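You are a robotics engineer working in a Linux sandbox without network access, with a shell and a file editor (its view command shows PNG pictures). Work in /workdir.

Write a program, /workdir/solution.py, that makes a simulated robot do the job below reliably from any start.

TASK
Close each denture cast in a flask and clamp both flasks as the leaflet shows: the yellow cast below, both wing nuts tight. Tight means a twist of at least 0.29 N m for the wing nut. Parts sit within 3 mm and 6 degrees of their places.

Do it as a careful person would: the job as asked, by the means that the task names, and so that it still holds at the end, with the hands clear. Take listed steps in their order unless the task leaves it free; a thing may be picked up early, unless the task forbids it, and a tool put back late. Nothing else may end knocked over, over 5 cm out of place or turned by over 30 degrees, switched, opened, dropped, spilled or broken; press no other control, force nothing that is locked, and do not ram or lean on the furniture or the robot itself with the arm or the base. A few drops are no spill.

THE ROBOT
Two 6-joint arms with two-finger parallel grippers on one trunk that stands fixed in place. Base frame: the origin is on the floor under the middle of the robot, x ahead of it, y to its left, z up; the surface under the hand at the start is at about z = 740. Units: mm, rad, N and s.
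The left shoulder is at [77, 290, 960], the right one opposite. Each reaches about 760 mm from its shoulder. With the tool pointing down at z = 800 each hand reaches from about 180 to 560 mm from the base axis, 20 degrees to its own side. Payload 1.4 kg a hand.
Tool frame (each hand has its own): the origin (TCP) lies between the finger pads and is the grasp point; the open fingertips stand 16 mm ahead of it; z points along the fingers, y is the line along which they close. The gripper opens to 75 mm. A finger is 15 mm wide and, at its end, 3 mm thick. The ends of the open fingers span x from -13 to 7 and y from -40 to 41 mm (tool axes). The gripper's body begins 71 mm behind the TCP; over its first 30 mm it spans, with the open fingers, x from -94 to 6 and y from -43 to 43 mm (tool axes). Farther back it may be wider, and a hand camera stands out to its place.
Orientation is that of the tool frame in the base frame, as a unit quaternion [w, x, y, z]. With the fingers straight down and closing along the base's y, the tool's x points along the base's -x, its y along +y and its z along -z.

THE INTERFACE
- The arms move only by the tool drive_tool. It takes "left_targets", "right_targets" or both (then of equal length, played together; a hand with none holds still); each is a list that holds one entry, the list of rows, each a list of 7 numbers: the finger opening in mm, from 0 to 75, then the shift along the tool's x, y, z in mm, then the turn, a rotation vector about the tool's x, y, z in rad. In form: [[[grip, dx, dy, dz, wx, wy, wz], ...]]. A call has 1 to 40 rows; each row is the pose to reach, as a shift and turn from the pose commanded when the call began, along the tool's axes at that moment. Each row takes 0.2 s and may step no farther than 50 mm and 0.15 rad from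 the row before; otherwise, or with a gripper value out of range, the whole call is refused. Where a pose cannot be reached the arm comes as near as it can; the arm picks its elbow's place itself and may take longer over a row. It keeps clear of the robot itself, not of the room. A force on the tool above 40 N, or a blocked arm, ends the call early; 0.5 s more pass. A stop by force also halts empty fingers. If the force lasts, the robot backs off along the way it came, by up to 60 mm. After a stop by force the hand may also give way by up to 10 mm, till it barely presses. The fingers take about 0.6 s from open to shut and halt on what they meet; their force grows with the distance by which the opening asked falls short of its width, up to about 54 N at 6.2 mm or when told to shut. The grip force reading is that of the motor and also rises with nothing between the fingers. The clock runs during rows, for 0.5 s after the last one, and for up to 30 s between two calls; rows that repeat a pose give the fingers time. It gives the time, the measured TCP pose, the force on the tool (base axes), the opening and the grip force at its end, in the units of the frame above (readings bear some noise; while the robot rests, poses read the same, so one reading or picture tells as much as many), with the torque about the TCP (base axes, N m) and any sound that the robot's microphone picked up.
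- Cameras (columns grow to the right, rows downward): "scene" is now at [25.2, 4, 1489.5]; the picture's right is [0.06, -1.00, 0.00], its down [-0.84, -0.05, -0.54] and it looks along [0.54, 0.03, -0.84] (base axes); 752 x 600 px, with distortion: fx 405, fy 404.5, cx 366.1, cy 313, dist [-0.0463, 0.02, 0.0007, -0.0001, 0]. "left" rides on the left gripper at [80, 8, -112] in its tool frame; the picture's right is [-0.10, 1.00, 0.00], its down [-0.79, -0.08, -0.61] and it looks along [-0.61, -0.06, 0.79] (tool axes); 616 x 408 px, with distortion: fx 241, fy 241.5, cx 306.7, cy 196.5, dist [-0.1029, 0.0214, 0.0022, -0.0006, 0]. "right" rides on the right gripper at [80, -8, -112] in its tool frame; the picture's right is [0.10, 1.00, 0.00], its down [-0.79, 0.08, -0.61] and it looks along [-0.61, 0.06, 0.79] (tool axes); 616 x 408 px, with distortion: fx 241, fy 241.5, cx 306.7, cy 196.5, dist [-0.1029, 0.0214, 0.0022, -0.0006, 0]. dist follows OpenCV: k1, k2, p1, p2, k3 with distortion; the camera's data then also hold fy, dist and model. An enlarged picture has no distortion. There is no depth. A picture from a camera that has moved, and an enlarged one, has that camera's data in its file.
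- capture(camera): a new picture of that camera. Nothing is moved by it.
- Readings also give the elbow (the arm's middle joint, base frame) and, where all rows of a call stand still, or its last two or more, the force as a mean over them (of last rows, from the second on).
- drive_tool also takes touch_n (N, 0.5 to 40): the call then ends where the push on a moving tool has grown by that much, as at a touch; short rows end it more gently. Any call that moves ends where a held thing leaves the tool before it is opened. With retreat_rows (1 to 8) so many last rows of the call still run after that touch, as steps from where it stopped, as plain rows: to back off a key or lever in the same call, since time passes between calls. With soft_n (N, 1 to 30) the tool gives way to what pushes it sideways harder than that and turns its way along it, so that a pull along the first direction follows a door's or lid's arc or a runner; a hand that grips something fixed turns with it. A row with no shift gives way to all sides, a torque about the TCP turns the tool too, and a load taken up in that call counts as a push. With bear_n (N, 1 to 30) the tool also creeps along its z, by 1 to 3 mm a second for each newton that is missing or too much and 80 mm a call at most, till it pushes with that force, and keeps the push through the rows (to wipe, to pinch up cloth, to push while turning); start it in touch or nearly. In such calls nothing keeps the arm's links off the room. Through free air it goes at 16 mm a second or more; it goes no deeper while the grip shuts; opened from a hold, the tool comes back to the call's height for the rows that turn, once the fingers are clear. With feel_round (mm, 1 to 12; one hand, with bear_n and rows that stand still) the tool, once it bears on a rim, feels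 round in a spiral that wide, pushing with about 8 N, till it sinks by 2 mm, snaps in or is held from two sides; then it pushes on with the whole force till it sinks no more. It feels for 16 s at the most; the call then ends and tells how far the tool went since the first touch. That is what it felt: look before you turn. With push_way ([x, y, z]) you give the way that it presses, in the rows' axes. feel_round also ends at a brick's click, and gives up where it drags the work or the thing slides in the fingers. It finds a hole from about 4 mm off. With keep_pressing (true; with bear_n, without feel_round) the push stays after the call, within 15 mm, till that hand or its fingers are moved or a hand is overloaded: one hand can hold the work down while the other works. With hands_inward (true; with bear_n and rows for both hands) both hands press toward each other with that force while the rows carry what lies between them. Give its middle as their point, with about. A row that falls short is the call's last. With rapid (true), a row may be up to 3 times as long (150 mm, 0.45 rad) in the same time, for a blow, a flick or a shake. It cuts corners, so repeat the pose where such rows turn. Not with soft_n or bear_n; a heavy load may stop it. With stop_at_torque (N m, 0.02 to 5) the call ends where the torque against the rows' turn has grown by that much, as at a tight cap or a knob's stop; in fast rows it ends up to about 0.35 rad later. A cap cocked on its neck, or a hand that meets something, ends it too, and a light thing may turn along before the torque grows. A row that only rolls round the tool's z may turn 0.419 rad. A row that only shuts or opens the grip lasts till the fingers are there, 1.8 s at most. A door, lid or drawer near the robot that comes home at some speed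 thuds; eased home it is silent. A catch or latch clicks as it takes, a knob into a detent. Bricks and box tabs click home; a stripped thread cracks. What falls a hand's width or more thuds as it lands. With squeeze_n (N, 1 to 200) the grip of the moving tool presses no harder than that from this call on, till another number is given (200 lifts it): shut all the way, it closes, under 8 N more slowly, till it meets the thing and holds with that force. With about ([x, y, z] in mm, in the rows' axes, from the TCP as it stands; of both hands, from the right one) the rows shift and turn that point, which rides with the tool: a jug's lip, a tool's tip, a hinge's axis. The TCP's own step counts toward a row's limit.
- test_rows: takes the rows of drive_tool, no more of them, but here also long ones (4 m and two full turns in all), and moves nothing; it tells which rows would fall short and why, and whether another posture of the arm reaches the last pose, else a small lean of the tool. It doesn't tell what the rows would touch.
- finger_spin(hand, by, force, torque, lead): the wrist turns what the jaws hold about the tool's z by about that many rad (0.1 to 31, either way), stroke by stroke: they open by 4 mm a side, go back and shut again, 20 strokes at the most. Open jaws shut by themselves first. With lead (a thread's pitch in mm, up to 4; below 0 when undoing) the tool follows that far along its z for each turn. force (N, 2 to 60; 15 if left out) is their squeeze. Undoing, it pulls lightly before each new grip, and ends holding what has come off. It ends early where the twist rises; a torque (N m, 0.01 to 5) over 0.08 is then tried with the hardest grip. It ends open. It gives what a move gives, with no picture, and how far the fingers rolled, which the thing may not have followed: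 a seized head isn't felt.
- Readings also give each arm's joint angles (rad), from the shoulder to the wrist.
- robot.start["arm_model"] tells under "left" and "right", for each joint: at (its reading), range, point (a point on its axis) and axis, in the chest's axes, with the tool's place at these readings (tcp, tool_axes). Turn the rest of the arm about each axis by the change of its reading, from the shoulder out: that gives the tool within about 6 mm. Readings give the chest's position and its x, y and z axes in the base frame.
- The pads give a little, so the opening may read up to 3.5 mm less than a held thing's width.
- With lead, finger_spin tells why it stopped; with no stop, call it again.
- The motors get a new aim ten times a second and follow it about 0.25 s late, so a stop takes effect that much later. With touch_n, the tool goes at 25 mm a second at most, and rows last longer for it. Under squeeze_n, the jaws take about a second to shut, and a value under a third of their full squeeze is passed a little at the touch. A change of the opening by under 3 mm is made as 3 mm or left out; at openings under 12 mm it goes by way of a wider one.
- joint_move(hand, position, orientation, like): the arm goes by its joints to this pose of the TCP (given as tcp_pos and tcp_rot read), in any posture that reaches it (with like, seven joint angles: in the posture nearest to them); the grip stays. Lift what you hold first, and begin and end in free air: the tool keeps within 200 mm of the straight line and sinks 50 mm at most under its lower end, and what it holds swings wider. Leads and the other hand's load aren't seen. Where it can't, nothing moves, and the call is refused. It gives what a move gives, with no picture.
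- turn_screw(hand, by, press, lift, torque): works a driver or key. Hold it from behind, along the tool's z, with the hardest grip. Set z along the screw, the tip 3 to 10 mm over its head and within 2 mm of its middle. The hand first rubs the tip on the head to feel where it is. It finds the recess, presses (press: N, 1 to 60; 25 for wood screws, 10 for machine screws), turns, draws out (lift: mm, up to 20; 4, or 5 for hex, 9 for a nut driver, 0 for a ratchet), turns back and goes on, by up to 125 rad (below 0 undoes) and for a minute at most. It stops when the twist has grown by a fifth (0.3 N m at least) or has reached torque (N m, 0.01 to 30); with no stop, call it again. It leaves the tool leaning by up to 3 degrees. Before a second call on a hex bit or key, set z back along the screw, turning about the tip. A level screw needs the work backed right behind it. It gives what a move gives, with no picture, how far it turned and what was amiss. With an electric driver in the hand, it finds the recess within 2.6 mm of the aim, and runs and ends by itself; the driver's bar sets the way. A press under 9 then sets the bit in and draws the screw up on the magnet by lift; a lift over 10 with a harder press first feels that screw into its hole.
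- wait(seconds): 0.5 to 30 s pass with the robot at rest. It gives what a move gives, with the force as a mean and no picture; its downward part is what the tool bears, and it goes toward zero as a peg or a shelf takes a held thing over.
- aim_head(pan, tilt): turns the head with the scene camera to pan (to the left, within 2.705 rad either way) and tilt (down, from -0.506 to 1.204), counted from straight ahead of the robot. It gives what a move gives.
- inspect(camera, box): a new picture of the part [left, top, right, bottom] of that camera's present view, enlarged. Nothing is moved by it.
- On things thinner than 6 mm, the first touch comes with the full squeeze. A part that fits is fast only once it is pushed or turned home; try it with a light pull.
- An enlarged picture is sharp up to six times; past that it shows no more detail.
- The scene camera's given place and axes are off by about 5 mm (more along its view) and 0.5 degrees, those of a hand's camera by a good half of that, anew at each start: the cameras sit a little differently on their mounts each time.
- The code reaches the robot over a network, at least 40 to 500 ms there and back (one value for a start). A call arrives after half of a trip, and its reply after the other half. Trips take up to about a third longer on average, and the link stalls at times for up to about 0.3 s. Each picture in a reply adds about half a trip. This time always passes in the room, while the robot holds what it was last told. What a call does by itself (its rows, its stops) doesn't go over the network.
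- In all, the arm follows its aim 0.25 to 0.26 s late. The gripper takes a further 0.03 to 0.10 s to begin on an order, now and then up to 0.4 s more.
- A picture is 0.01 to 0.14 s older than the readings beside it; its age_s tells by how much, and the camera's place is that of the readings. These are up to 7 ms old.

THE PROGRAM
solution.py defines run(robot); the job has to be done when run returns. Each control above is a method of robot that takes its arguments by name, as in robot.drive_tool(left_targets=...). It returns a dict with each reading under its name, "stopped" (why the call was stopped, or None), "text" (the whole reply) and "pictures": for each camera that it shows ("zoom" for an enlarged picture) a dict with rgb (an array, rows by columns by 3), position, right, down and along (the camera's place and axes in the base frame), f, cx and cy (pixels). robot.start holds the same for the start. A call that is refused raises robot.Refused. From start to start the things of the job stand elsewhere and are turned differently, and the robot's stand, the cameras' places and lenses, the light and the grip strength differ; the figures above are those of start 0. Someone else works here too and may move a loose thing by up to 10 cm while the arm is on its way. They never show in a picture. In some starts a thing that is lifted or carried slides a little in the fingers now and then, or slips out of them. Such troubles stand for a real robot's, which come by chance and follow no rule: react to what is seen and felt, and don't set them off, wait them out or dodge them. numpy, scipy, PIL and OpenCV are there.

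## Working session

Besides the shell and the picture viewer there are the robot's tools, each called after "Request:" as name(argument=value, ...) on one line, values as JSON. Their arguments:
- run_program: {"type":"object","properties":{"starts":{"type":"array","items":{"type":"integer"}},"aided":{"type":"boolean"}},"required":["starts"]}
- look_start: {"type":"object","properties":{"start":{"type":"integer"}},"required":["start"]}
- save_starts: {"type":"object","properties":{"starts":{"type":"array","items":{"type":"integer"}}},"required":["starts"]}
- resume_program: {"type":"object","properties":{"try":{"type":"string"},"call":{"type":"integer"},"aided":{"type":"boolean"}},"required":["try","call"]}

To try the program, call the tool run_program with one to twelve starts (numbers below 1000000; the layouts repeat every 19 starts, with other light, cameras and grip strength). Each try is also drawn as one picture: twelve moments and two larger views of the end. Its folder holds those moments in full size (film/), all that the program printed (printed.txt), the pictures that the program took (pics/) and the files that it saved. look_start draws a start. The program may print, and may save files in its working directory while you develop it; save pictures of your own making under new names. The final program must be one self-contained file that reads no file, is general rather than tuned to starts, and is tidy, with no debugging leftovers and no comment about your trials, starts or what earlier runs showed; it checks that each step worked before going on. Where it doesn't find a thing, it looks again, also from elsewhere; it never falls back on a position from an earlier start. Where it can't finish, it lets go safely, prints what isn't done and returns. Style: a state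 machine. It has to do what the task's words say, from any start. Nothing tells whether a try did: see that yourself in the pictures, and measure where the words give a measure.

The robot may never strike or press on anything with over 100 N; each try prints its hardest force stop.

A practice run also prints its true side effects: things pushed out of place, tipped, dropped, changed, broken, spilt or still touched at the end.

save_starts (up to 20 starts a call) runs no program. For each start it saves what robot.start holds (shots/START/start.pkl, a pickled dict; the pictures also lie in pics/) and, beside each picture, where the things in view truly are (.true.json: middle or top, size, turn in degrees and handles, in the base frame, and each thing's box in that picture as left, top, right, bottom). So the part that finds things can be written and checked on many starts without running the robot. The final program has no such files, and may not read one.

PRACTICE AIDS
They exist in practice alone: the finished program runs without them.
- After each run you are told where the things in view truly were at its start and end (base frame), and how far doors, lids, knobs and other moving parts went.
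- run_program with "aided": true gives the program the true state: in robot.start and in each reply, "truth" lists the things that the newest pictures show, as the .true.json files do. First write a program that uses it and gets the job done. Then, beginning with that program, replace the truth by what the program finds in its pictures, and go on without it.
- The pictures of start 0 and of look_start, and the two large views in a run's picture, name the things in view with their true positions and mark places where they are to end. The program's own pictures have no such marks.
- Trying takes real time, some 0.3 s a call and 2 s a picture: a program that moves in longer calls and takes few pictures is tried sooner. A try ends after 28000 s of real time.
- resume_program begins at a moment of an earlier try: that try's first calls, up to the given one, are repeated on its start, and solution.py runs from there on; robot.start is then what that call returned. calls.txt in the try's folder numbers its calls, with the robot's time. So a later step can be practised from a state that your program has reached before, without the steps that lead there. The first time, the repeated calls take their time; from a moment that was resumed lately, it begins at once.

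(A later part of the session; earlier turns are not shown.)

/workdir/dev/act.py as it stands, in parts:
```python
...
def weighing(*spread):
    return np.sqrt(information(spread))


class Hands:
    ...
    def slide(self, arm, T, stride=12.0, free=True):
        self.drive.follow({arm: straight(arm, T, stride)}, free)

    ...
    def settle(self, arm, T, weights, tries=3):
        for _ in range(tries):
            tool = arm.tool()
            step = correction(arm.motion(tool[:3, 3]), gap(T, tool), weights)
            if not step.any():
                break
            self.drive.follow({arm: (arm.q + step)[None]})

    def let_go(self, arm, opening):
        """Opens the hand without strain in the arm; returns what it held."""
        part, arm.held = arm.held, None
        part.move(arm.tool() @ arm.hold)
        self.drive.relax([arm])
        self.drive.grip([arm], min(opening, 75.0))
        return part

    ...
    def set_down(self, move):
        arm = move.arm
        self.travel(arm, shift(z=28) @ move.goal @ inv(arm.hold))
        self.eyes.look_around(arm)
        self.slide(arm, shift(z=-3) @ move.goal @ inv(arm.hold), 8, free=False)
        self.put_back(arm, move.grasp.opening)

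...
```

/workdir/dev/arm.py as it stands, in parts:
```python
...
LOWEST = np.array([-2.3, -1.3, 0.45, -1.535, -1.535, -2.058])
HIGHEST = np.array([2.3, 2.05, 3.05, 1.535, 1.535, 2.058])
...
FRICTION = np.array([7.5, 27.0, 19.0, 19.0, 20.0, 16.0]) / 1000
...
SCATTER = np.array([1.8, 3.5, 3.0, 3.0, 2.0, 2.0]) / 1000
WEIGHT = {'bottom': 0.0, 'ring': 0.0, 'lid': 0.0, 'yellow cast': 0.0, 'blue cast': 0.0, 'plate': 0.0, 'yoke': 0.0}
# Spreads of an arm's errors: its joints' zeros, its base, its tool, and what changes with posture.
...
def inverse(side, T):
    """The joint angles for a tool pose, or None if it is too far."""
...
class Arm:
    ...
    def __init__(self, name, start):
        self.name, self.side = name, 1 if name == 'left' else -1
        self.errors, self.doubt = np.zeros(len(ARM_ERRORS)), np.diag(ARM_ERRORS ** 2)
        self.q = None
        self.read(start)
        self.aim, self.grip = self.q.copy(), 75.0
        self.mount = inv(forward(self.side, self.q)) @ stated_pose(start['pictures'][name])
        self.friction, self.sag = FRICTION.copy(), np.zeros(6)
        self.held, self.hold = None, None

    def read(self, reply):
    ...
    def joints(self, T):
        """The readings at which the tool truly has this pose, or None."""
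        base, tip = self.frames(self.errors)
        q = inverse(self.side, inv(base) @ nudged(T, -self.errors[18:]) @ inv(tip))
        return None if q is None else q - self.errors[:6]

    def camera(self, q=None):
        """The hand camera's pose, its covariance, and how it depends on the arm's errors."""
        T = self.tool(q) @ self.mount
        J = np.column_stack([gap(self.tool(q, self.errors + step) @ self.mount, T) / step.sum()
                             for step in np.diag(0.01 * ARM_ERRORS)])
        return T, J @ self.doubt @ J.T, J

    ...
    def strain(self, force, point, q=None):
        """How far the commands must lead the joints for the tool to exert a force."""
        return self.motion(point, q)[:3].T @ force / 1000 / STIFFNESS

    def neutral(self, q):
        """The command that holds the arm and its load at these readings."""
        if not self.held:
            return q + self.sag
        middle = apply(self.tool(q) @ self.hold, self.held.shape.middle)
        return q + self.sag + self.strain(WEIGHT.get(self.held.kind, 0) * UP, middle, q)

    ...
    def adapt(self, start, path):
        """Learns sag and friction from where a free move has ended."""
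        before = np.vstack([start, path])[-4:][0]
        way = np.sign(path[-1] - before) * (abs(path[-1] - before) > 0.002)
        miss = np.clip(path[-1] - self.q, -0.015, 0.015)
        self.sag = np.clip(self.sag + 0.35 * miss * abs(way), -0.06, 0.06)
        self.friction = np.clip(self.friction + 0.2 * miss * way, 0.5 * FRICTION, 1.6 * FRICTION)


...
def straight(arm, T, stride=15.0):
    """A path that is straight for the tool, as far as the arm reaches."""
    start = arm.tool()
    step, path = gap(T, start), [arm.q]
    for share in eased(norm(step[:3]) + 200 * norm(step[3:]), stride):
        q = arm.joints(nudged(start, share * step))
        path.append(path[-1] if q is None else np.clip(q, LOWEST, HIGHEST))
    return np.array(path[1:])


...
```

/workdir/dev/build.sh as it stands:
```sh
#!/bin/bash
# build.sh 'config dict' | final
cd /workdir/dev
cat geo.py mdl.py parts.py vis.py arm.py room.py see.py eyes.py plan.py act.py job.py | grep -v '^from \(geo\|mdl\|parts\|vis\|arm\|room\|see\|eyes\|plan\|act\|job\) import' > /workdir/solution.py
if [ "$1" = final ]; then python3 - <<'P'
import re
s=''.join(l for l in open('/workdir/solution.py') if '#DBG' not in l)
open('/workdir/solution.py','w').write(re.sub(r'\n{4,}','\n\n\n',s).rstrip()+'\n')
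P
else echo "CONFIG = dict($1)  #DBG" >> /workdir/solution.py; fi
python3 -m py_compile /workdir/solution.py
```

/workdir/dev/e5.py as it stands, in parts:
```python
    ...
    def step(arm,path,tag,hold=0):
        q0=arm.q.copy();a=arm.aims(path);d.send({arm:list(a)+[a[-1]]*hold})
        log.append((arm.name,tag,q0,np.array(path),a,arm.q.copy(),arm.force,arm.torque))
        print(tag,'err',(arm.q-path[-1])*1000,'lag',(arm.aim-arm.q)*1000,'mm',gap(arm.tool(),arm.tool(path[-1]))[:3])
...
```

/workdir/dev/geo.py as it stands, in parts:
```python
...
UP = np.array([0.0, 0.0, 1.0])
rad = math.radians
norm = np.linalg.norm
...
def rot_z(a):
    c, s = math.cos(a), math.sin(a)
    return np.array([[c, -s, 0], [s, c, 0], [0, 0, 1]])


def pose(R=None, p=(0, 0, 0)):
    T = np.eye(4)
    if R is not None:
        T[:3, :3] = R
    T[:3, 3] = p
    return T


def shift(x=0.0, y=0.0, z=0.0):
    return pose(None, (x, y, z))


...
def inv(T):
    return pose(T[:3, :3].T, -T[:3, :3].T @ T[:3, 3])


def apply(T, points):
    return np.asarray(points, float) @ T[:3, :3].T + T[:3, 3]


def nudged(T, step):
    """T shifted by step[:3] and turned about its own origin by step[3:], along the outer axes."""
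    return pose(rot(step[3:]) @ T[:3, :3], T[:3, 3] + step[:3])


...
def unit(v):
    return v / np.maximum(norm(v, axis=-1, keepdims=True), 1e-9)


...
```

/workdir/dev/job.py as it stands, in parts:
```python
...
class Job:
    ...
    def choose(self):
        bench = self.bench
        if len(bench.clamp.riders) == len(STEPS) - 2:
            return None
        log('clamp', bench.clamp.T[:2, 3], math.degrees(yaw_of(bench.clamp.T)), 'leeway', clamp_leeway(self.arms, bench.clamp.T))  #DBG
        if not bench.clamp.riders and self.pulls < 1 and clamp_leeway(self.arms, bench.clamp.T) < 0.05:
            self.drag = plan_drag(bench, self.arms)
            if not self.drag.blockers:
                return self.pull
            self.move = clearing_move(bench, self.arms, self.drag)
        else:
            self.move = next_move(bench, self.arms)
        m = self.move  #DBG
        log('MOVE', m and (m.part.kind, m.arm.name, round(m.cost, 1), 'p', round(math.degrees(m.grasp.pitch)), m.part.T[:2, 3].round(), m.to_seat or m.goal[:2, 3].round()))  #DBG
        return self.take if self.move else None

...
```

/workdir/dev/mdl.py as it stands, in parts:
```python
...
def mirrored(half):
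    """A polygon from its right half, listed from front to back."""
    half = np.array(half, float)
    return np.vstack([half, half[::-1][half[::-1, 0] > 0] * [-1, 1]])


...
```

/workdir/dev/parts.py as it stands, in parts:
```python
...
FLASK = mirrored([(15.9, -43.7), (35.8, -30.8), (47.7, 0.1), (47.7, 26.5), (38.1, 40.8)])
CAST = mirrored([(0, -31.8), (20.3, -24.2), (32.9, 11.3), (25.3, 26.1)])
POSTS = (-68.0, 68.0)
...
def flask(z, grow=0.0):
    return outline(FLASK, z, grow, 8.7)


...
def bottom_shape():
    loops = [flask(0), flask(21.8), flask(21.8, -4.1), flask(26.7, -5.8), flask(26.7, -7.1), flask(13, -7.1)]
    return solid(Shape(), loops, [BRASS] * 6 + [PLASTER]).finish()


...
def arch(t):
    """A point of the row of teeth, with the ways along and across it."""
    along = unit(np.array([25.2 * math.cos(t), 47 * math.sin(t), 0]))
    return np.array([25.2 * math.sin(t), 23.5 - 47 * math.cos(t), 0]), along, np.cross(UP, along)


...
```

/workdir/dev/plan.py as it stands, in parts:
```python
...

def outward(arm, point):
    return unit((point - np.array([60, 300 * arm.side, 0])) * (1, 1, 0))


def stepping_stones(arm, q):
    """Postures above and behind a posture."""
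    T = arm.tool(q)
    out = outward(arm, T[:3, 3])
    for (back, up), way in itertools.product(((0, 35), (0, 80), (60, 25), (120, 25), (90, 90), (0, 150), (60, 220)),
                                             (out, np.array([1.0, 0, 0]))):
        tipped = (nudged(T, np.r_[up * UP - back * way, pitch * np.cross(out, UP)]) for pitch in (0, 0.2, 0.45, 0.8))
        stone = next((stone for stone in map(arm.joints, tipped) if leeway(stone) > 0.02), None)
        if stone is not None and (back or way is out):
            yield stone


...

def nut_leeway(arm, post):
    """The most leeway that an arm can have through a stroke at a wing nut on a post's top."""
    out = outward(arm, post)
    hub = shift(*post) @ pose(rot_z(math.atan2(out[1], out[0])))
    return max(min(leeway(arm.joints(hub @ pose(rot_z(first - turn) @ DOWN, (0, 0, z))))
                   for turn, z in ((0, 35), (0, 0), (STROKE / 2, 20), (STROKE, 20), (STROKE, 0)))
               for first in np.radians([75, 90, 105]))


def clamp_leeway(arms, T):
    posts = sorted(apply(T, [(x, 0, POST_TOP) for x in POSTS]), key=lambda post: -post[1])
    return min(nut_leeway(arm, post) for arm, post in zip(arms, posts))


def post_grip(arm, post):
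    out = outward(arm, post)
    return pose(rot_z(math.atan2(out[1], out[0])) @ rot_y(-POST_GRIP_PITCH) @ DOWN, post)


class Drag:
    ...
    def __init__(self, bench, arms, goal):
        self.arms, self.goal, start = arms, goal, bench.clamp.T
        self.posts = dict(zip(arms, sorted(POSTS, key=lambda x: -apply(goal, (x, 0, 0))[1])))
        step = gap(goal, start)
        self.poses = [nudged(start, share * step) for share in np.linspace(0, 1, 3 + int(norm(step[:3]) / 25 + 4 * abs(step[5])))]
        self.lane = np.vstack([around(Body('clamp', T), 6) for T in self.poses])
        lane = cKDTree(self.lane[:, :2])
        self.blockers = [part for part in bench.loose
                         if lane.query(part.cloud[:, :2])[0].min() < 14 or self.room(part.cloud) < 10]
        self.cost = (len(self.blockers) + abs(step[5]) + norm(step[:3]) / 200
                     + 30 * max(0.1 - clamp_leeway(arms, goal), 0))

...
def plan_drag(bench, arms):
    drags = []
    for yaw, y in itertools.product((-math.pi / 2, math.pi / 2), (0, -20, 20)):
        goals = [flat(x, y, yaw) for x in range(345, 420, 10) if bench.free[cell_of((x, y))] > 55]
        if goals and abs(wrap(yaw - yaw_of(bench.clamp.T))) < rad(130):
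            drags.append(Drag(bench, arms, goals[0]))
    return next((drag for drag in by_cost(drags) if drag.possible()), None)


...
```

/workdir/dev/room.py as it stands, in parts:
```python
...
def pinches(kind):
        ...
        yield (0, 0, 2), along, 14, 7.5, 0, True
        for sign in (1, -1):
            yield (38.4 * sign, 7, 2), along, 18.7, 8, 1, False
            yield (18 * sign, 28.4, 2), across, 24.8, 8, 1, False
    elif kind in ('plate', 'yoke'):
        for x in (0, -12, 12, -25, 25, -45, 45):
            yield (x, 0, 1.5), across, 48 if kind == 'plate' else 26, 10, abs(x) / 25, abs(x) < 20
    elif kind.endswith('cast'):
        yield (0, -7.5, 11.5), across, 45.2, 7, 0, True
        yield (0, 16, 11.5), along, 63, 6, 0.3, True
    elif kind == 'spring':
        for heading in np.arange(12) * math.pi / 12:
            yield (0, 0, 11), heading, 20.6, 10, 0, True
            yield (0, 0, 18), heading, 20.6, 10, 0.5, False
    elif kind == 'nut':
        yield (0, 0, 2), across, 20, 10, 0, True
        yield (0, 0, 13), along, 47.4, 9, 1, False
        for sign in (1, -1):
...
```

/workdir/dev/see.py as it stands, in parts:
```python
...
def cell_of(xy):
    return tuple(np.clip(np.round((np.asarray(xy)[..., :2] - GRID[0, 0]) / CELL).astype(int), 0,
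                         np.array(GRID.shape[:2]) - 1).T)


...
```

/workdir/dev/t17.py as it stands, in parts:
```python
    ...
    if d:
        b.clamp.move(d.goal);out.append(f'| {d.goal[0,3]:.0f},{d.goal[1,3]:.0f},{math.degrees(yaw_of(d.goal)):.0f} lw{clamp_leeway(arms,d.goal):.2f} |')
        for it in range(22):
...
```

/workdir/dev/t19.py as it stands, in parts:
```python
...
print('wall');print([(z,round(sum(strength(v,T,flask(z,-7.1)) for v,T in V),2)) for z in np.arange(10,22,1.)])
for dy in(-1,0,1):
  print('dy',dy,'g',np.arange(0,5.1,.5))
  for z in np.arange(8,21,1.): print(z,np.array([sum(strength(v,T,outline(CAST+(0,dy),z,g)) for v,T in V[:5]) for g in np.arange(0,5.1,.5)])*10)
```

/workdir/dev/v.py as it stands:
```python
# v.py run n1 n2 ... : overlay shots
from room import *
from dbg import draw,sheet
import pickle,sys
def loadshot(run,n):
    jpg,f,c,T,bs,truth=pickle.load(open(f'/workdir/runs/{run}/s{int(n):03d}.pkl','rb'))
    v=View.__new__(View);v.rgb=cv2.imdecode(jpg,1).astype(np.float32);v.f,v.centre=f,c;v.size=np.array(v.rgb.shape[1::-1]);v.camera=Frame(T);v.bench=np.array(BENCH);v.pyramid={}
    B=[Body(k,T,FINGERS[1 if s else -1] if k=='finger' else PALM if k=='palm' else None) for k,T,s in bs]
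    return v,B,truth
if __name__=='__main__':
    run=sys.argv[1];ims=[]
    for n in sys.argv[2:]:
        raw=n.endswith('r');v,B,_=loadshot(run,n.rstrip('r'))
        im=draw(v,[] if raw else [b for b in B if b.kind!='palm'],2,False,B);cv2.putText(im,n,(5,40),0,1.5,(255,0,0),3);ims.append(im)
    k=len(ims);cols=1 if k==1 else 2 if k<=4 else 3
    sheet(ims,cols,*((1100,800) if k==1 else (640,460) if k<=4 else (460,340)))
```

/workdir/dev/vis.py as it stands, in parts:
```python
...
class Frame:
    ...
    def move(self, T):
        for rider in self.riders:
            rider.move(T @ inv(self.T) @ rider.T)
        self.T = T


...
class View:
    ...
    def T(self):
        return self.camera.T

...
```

View /workdir/m1.png

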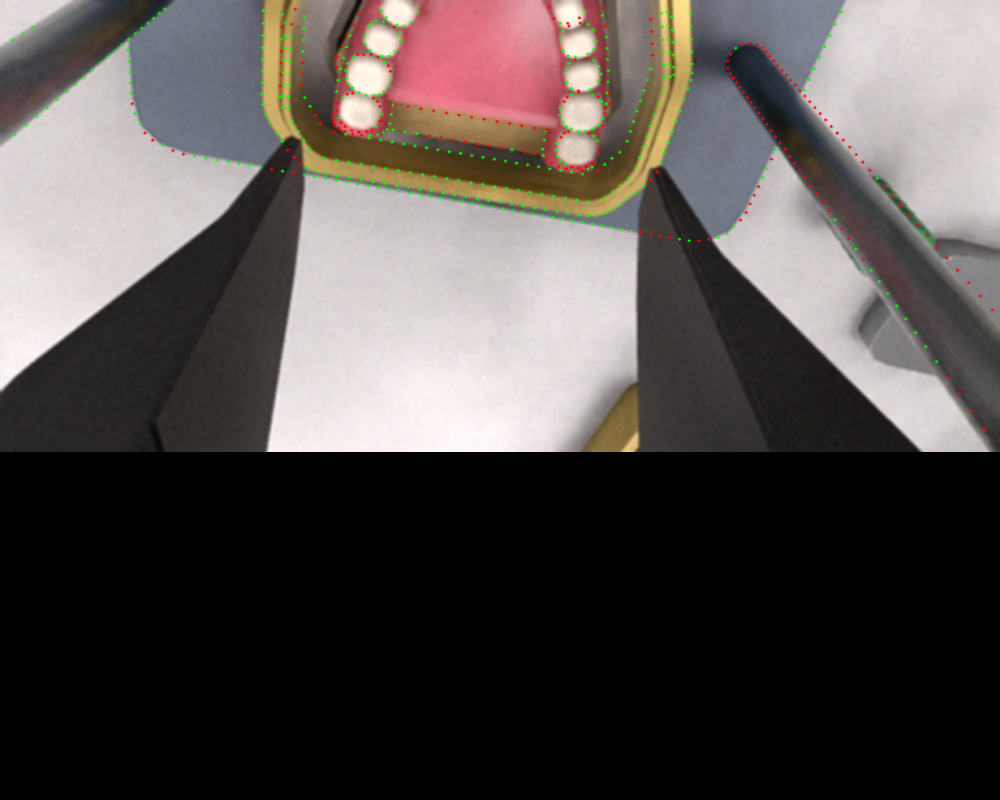

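```bash
cd /workdir/dev; sed -i 's/for dy in(-1,0,1):/for dy in(2,3):/; s/np.arange(8,21,1.)/np.arange(5,14,1.)/' t19.py; OMP_NUM_THREADS=1 python3 t19.py | tail -20; cat > t22.py <<'E'
from plan import *
for z in (915,936,950,971):
  for r in (300,330,360,390,420,450):
    row=[]
    for yaw in (-100,-45,0,45,100):
        q=inverse(1,pose(rot_z(rad(yaw))@DOWN,(60+r,300,z)))
        row.append('None' if q is None else f'J3 {q[2]:.2f} J4 {q[3]:.2f}')
    print(z,r,row)
E
python3 t22.py
```

```text
dy 2 g [0.0 0.5 1.0 1.5 2.0 2.5 3.0 3.5 4.0 4.5 5.0]
5.0 [39.4 61.5 66.2 69.7 65.6 58.1 49.9 56.4 53.3 43.8 54.0]
6.0 [45.3 62.1 95.3 77.7 35.3 30.3 64.6 63.4 51.5 64.5 68.6]
7.0 [68.4 89.0 80.8 35.7 30.4 48.3 72.9 78.2 70.7 65.0 37.1]
8.0 [91.6 54.6 37.8 38.6 57.9 74.3 88.2 80.8 46.4 28.4 23.8]
9.0 [43.7 34.5 39.4 72.6 99.3 80.9 65.4 43.8 23.8 25.3 24.9]
10.0 [ 30.0  32.6  93.8 118.1  83.7  44.4  31.6  38.4  26.9  25.0  31.4]
11.0 [ 46.6 114.7 143.8  93.7  36.1  25.8  39.0  41.9  33.6  40.1  61.3]
12.0 [115.7 124.7  67.6  39.7  35.3  27.3  36.9  53.9  59.7  68.9  59.2]
13.0 [103.8  47.0  30.3  32.4  33.1  32.5  40.1  98.2  74.4  48.0  41.0]
dy 3 g [0.0 0.5 1.0 1.5 2.0 2.5 3.0 3.5 4.0 4.5 5.0]
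5.0 [38.5 45.5 58.4 46.4 53.1 61.9 75.8 64.9 27.8 33.9 47.1]
6.0 [44.0 56.8 66.3 56.7 64.3 58.0 47.7 40.5 42.7 57.3 60.0]
7.0 [70.0 58.2 68.1 64.0 59.2 34.0 27.6 58.0 68.2 64.5 56.0]
8.0 [75.2 61.8 54.3 68.3 38.5 24.9 51.2 80.0 78.9 49.0 40.3]
9.0 [56.3 58.0 49.2 54.6 43.7 50.3 73.1 72.6 53.8 28.3 26.0]
10.0 [38.6 68.7 56.7 50.8 69.1 74.8 51.3 44.9 36.7 26.9 28.9]
11.0 [69.7 88.0 73.0 95.6 76.0 66.9 24.0 40.9 45.1 30.9 39.3]
12.0 [90.9 73.0 93.3 87.9 48.3 31.2 30.9 39.4 47.7 45.0 58.9]
13.0 [85.6 66.1 66.4 59.2 27.3 21.1 40.1 44.1 67.3 68.2 65.0]
915 300 ['J3 1.96 J4 1.06', 'J3 1.79 J4 1.09', 'J3 1.74 J4 1.10', 'J3 1.79 J4 1.09', 'J3 1.96 J4 1.06']
915 330 ['J3 1.83 J4 1.08', 'J3 1.64 J4 1.13', 'J3 1.58 J4 1.15', 'J3 1.64 J4 1.13', 'J3 1.83 J4 1.08']
915 360 ['J3 1.68 J4 1.12', 'J3 1.48 J4 1.18', 'J3 1.41 J4 1.20', 'J3 1.48 J4 1.18', 'J3 1.68 J4 1.12']
915 390 ['J3 1.52 J4 1.16', 'J3 1.29 J4 1.25', 'J3 1.20 J4 1.28', 'J3 1.29 J4 1.25', 'J3 1.52 J4 1.16']
915 420 ['J3 1.34 J4 1.23', 'J3 1.05 J4 1.34', 'J3 0.94 J4 1.39', 'J3 1.05 J4 1.34', 'J3 1.34 J4 1.23']
915 450 ['J3 1.12 J4 1.31', 'J3 0.72 J4 1.49', 'J3 0.48 J4 1.60', 'J3 0.72 J4 1.49', 'J3 1.12 J4 1.31']
936 300 ['J3 1.89 J4 1.15', 'J3 1.73 J4 1.17', 'J3 1.67 J4 1.18', 'J3 1.73 J4 1.17', 'J3 1.89 J4 1.15']
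936 330 ['J3 1.76 J4 1.16', 'J3 1.58 J4 1.21', 'J3 1.52 J4 1.22', 'J3 1.58 J4 1.21', 'J3 1.76 J4 1.16']
936 360 ['J3 1.62 J4 1.20', 'J3 1.41 J4 1.26', 'J3 1.34 J4 1.28', 'J3 1.41 J4 1.26', 'J3 1.62 J4 1.20']
936 390 ['J3 1.45 J4 1.24', 'J3 1.21 J4 1.33', 'J3 1.12 J4 1.36', 'J3 1.21 J4 1.33', 'J3 1.45 J4 1.24']
936 420 ['J3 1.26 J4 1.31', 'J3 0.96 J4 1.43', 'J3 0.83 J4 1.48', 'J3 0.96 J4 1.43', 'J3 1.26 J4 1.31']
936 450 ['J3 1.03 J4 1.40', 'J3 0.55 J4 1.61', 'None', 'J3 0.55 J4 1.61', 'J3 1.03 J4 1.40']
950 300 ['J3 1.84 J4 1.20', 'J3 1.68 J4 1.23', 'J3 1.62 J4 1.24', 'J3 1.68 J4 1.23', 'J3 1.84 J4 1.20']
950 330 ['J3 1.71 J4 1.22', 'J3 1.53 J4 1.26', 'J3 1.47 J4 1.28', 'J3 1.53 J4 1.26', 'J3 1.71 J4 1.22']
950 360 ['J3 1.57 J4 1.25', 'J3 1.36 J4 1.31', 'J3 1.28 J4 1.34', 'J3 1.36 J4 1.31', 'J3 1.57 J4 1.25']
950 390 ['J3 1.40 J4 1.30', 'J3 1.15 J4 1.38', 'J3 1.06 J4 1.42', 'J3 1.15 J4 1.38', 'J3 1.40 J4 1.30']
950 420 ['J3 1.21 J4 1.36', 'J3 0.88 J4 1.49', 'J3 0.74 J4 1.55', 'J3 0.88 J4 1.49', 'J3 1.21 J4 1.36']
950 450 ['J3 0.96 J4 1.46', 'None', 'None', 'None', 'J3 0.96 J4 1.46']
971 300 ['J3 1.77 J4 1.28', 'J3 1.60 J4 1.31', 'J3 1.55 J4 1.32', 'J3 1.60 J4 1.31', 'J3 1.77 J4 1.28']
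971 330 ['J3 1.64 J4 1.30', 'J3 1.45 J4 1.34', 'J3 1.38 J4 1.36', 'J3 1.45 J4 1.34', 'J3 1.64 J4 1.30']
971 360 ['J3 1.49 J4 1.33', 'J3 1.27 J4 1.40', 'J3 1.19 J4 1.42', 'J3 1.27 J4 1.40', 'J3 1.49 J4 1.33']
971 390 ['J3 1.32 J4 1.38', 'J3 1.05 J4 1.47', 'J3 0.95 J4 1.51', 'J3 1.05 J4 1.47', 'J3 1.32 J4 1.38']
971 420 ['J3 1.11 J4 1.45', 'J3 0.74 J4 1.60', 'J3 0.55 J4 1.69', 'J3 0.74 J4 1.60', 'J3 1.11 J4 1.45']
971 450 ['J3 0.84 J4 1.56', 'None', 'None', 'None', 'J3 0.84 J4 1.56']
```

```bash
cd /workdir/dev; python3 - <<'E'
def sub(f,a,b,n=1):
    s=open(f).read(); assert a in s,(f,a); open(f,'w').write(s.replace(a,b) if n==0 else s.replace(a,b,n))
sub('parts.py',"CAST = mirrored([(0, -31.8), (20.3, -24.2), (32.9, 11.3), (25.3, 26.1)])","CAST = mirrored([(0, -29.4), (20.3, -21.8), (32.9, 13.7), (25.3, 28.5)])")
sub('parts.py',"23.5 - 47 * math.cos(t)","25.9 - 47 * math.cos(t)")
sub('parts.py',"flask(13, -7.1)]","flask(12.5, -7.1)]")
sub('room.py',"""        yield (0, -7.5, 11.5), across, 45.2, 7, 0, True
        yield (0, 16, 11.5), along, 63, 6, 0.3, True""","""        yield (0, -5.1, 12), across, 45.2, 7, 0, True
        yield (0, 12, 12), along, 63, 6, 0.3, True""")
sub('arm.py',"WEIGHT = {'bottom': 0.0, 'ring': 0.0, 'lid': 0.0, 'yellow cast': 0.0, 'blue cast': 0.0, 'plate': 0.0, 'yoke': 0.0}",
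 "WEIGHT = {'bottom': 5.4, 'ring': 2.9, 'lid': 4.0, 'yellow cast': 1.2, 'blue cast': 1.2, 'plate': 5.5, 'yoke': 3.5}")
sub('arm.py',"self.friction, self.sag = FRICTION.copy(), np.zeros(6)","self.friction, self.sag, self.load_sag = FRICTION.copy(), np.zeros(6), np.zeros(6)")
sub('arm.py',"return q + self.sag + self.strain(","return q + self.sag + self.load_sag + self.strain(")
sub('arm.py',"""        self.sag = np.clip(self.sag + 0.35 * miss * abs(way), -0.06, 0.06)
""","""        sag = self.load_sag if self.held else self.sag
        sag[:] = np.clip(sag + 0.35 * miss * abs(way), -0.06, 0.06)
""")
sub('arm.py',"""    def camera(self, q=None):""",'''    def nearest(self, T):
        """Readings for a pose, with the fingers tipped outward as little as the reach demands; or None."""
        axis = np.cross(self.outward(T[:3, 3]), UP)
        tipped = (self.joints(nudged(T, np.r_[0, 0, 0, rad(pitch) * axis])) for pitch in np.arange(0, 12, 0.5))
        return next((q for q in tipped if q is not None and q[3] < HIGHEST[3] - 0.03 and q[2] > LOWEST[2] + 0.2), None)

    def outward(self, point):
        return unit((point - np.array([60, 300 * self.side, 0])) * (1, 1, 0))

    def camera(self, q=None):''')
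sub('arm.py',"q = arm.joints(nudged(start, share * step))","q = arm.nearest(nudged(start, share * step))")
sub('plan.py','''def outward(arm, point):
    return unit((point - np.array([60, 300 * arm.side, 0])) * (1, 1, 0))


''','')
sub('plan.py',"outward(arm, T[:3, 3])","arm.outward(T[:3, 3])")
s=open('plan.py').read()
a=s.index('def nut_leeway');b=s.index('def post_grip')
s=s[:a]+'''def post_reach(T):
    """How far the farther of a clamp's posts is from the shoulder on its side."""
    posts = sorted(apply(T, [(x, 0, 0) for x in POSTS])[:, :2], key=lambda post: -post[1])
    return max(norm(post - (60, 300 * side)) for post, side in zip(posts, (1, -1)))


'''+s[b:]
s=s.replace("out = outward(arm, post)","out = arm.outward(post)")
s=s.replace("""        self.cost = (len(self.blockers) + abs(step[5]) + norm(step[:3]) / 200
                     + 30 * max(0.1 - clamp_leeway(arms, goal), 0))""","""        self.cost = len(self.blockers) + abs(step[5]) + norm(step[:3]) / 200 + max(post_reach(goal) - 375, 0) / 10""")
s=s.replace("range(345, 420, 10) if bench.free[cell_of((x, y))] > 55","range(345, 420, 5) if bench.free[cell_of((x, y))] > 50")
open('plan.py','w').write(s)
sub('job.py',"'leeway', clamp_leeway(self.arms, bench.clamp.T))","'reach', post_reach(bench.clamp.T))")
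sub('job.py',"self.pulls < 1 and clamp_leeway(self.arms, bench.clamp.T) < 0.05:","self.pulls < 3 and post_reach(bench.clamp.T) > 398 + 8 * self.pulls:")
sub('act.py',"""        part, arm.held = arm.held, None
""","""        part, arm.held, arm.load_sag = arm.held, None, np.zeros(6)
""")
sub('act.py',"""        self.slide(arm, shift(z=-3) @ move.goal @ inv(arm.hold), 8, free=False)
""","""        self.settle(arm, shift(z=28) @ move.goal @ inv(arm.hold), weighing(3, 3, 8, 2, 2, 4), 2)
        self.slide(arm, shift(z=-4) @ move.goal @ inv(arm.hold), 8, free=False)
""")
sub('t17.py',"lw{clamp_leeway(arms,d.goal):.2f}","r{post_reach(d.goal):.0f}")
E
./build.sh "cap=1500, resume='/workdir/runs/016_start7/ck75_choose.pkl', fix=lambda j: [setattr(a,k,np.zeros(6)) for a in j.arms for k in ('sag','load_sag')], until=lambda j,s: len(j.bench.clamp.riders)>=11"
```

```text
(no output)
```

Request:
resume_program(try="016_start7", call=75, aided=true)

```text
start 7: the program ran to its end; ended at 517 s after 163 calls; force stops 0; side effects: none; picture: runs/018_start7/film.png
truly, at the start (base frame, mm): flask clamp middle [512.0, -34.0, 838.0], turned -70.0 degrees; flask bottom middle [354.0, 243.0, 753.0], turned -10.0 degrees; yellow denture cast middle [394.0, -383.0, 753.0], turned 165.0 degrees; flask ring middle [461.0, 411.0, 756.0], turned -180.0 degrees; flask lid middle [398.0, -230.0, 745.0], turned -90.0 degrees; flask bottom middle [540.0, 135.0, 753.0], turned 172.0 degrees; blue denture cast middle [534.0, -384.0, 753.0], turned 177.0 degrees; flask ring middle [551.0, 284.0, 756.0], turned 96.0 degrees; flask lid middle [499.0, -250.0, 745.0], turned -90.0 degrees; pressure plate middle [374.0, -83.0, 745.0], turned -91.0 degrees; red yoke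 middle [627.0, -312.0, 746.0], turned 100.0 degrees; green spring middle [555.0, 412.0, 755.0], turned 171.0 degrees; green spring middle [407.0, 137.0, 755.0], turned -74.0 degrees; wing nut middle [736.0, 247.0, 751.0], turned 52.0 degrees; wing nut middle [710.0, 88.0, 751.0], turned 92.0 degrees
truly, at the end (base frame, mm): flask clamp middle [374.0, 11.0, 838.0], turned -87.0 degrees; flask bottom middle [372.0, 10.0, 767.0], turned -87.0 degrees; yellow denture cast middle [372.0, 11.0, 773.0], turned -88.0 degrees; flask ring middle [372.0, 11.0, 792.0], turned -87.0 degrees; flask lid middle [398.0, -230.0, 745.0], turned -90.0 degrees; flask bottom middle [373.0, 11.0, 826.0], turned -87.0 degrees; blue denture cast middle [373.0, 11.0, 832.0], turned -87.0 degrees; flask ring middle [551.0, 284.0, 756.0], turned 96.0 degrees; flask lid middle [372.0, 11.0, 807.0], turned -87.0 degrees; pressure plate middle [437.0, 248.0, 745.0], turned -91.0 degrees; red yoke middle [627.0, -312.0, 746.0], turned 100.0 degrees; green spring middle [555.0, 412.0, 755.0], turned 171.0 degrees; green spring middle [407.0, 137.0, 755.0], turned -74.0 degrees; wing nut middle [736.0, 247.0, 751.0], turned 52.0 degrees; wing nut middle [710.0, 88.0, 751.0], turned 92.0 degrees
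```

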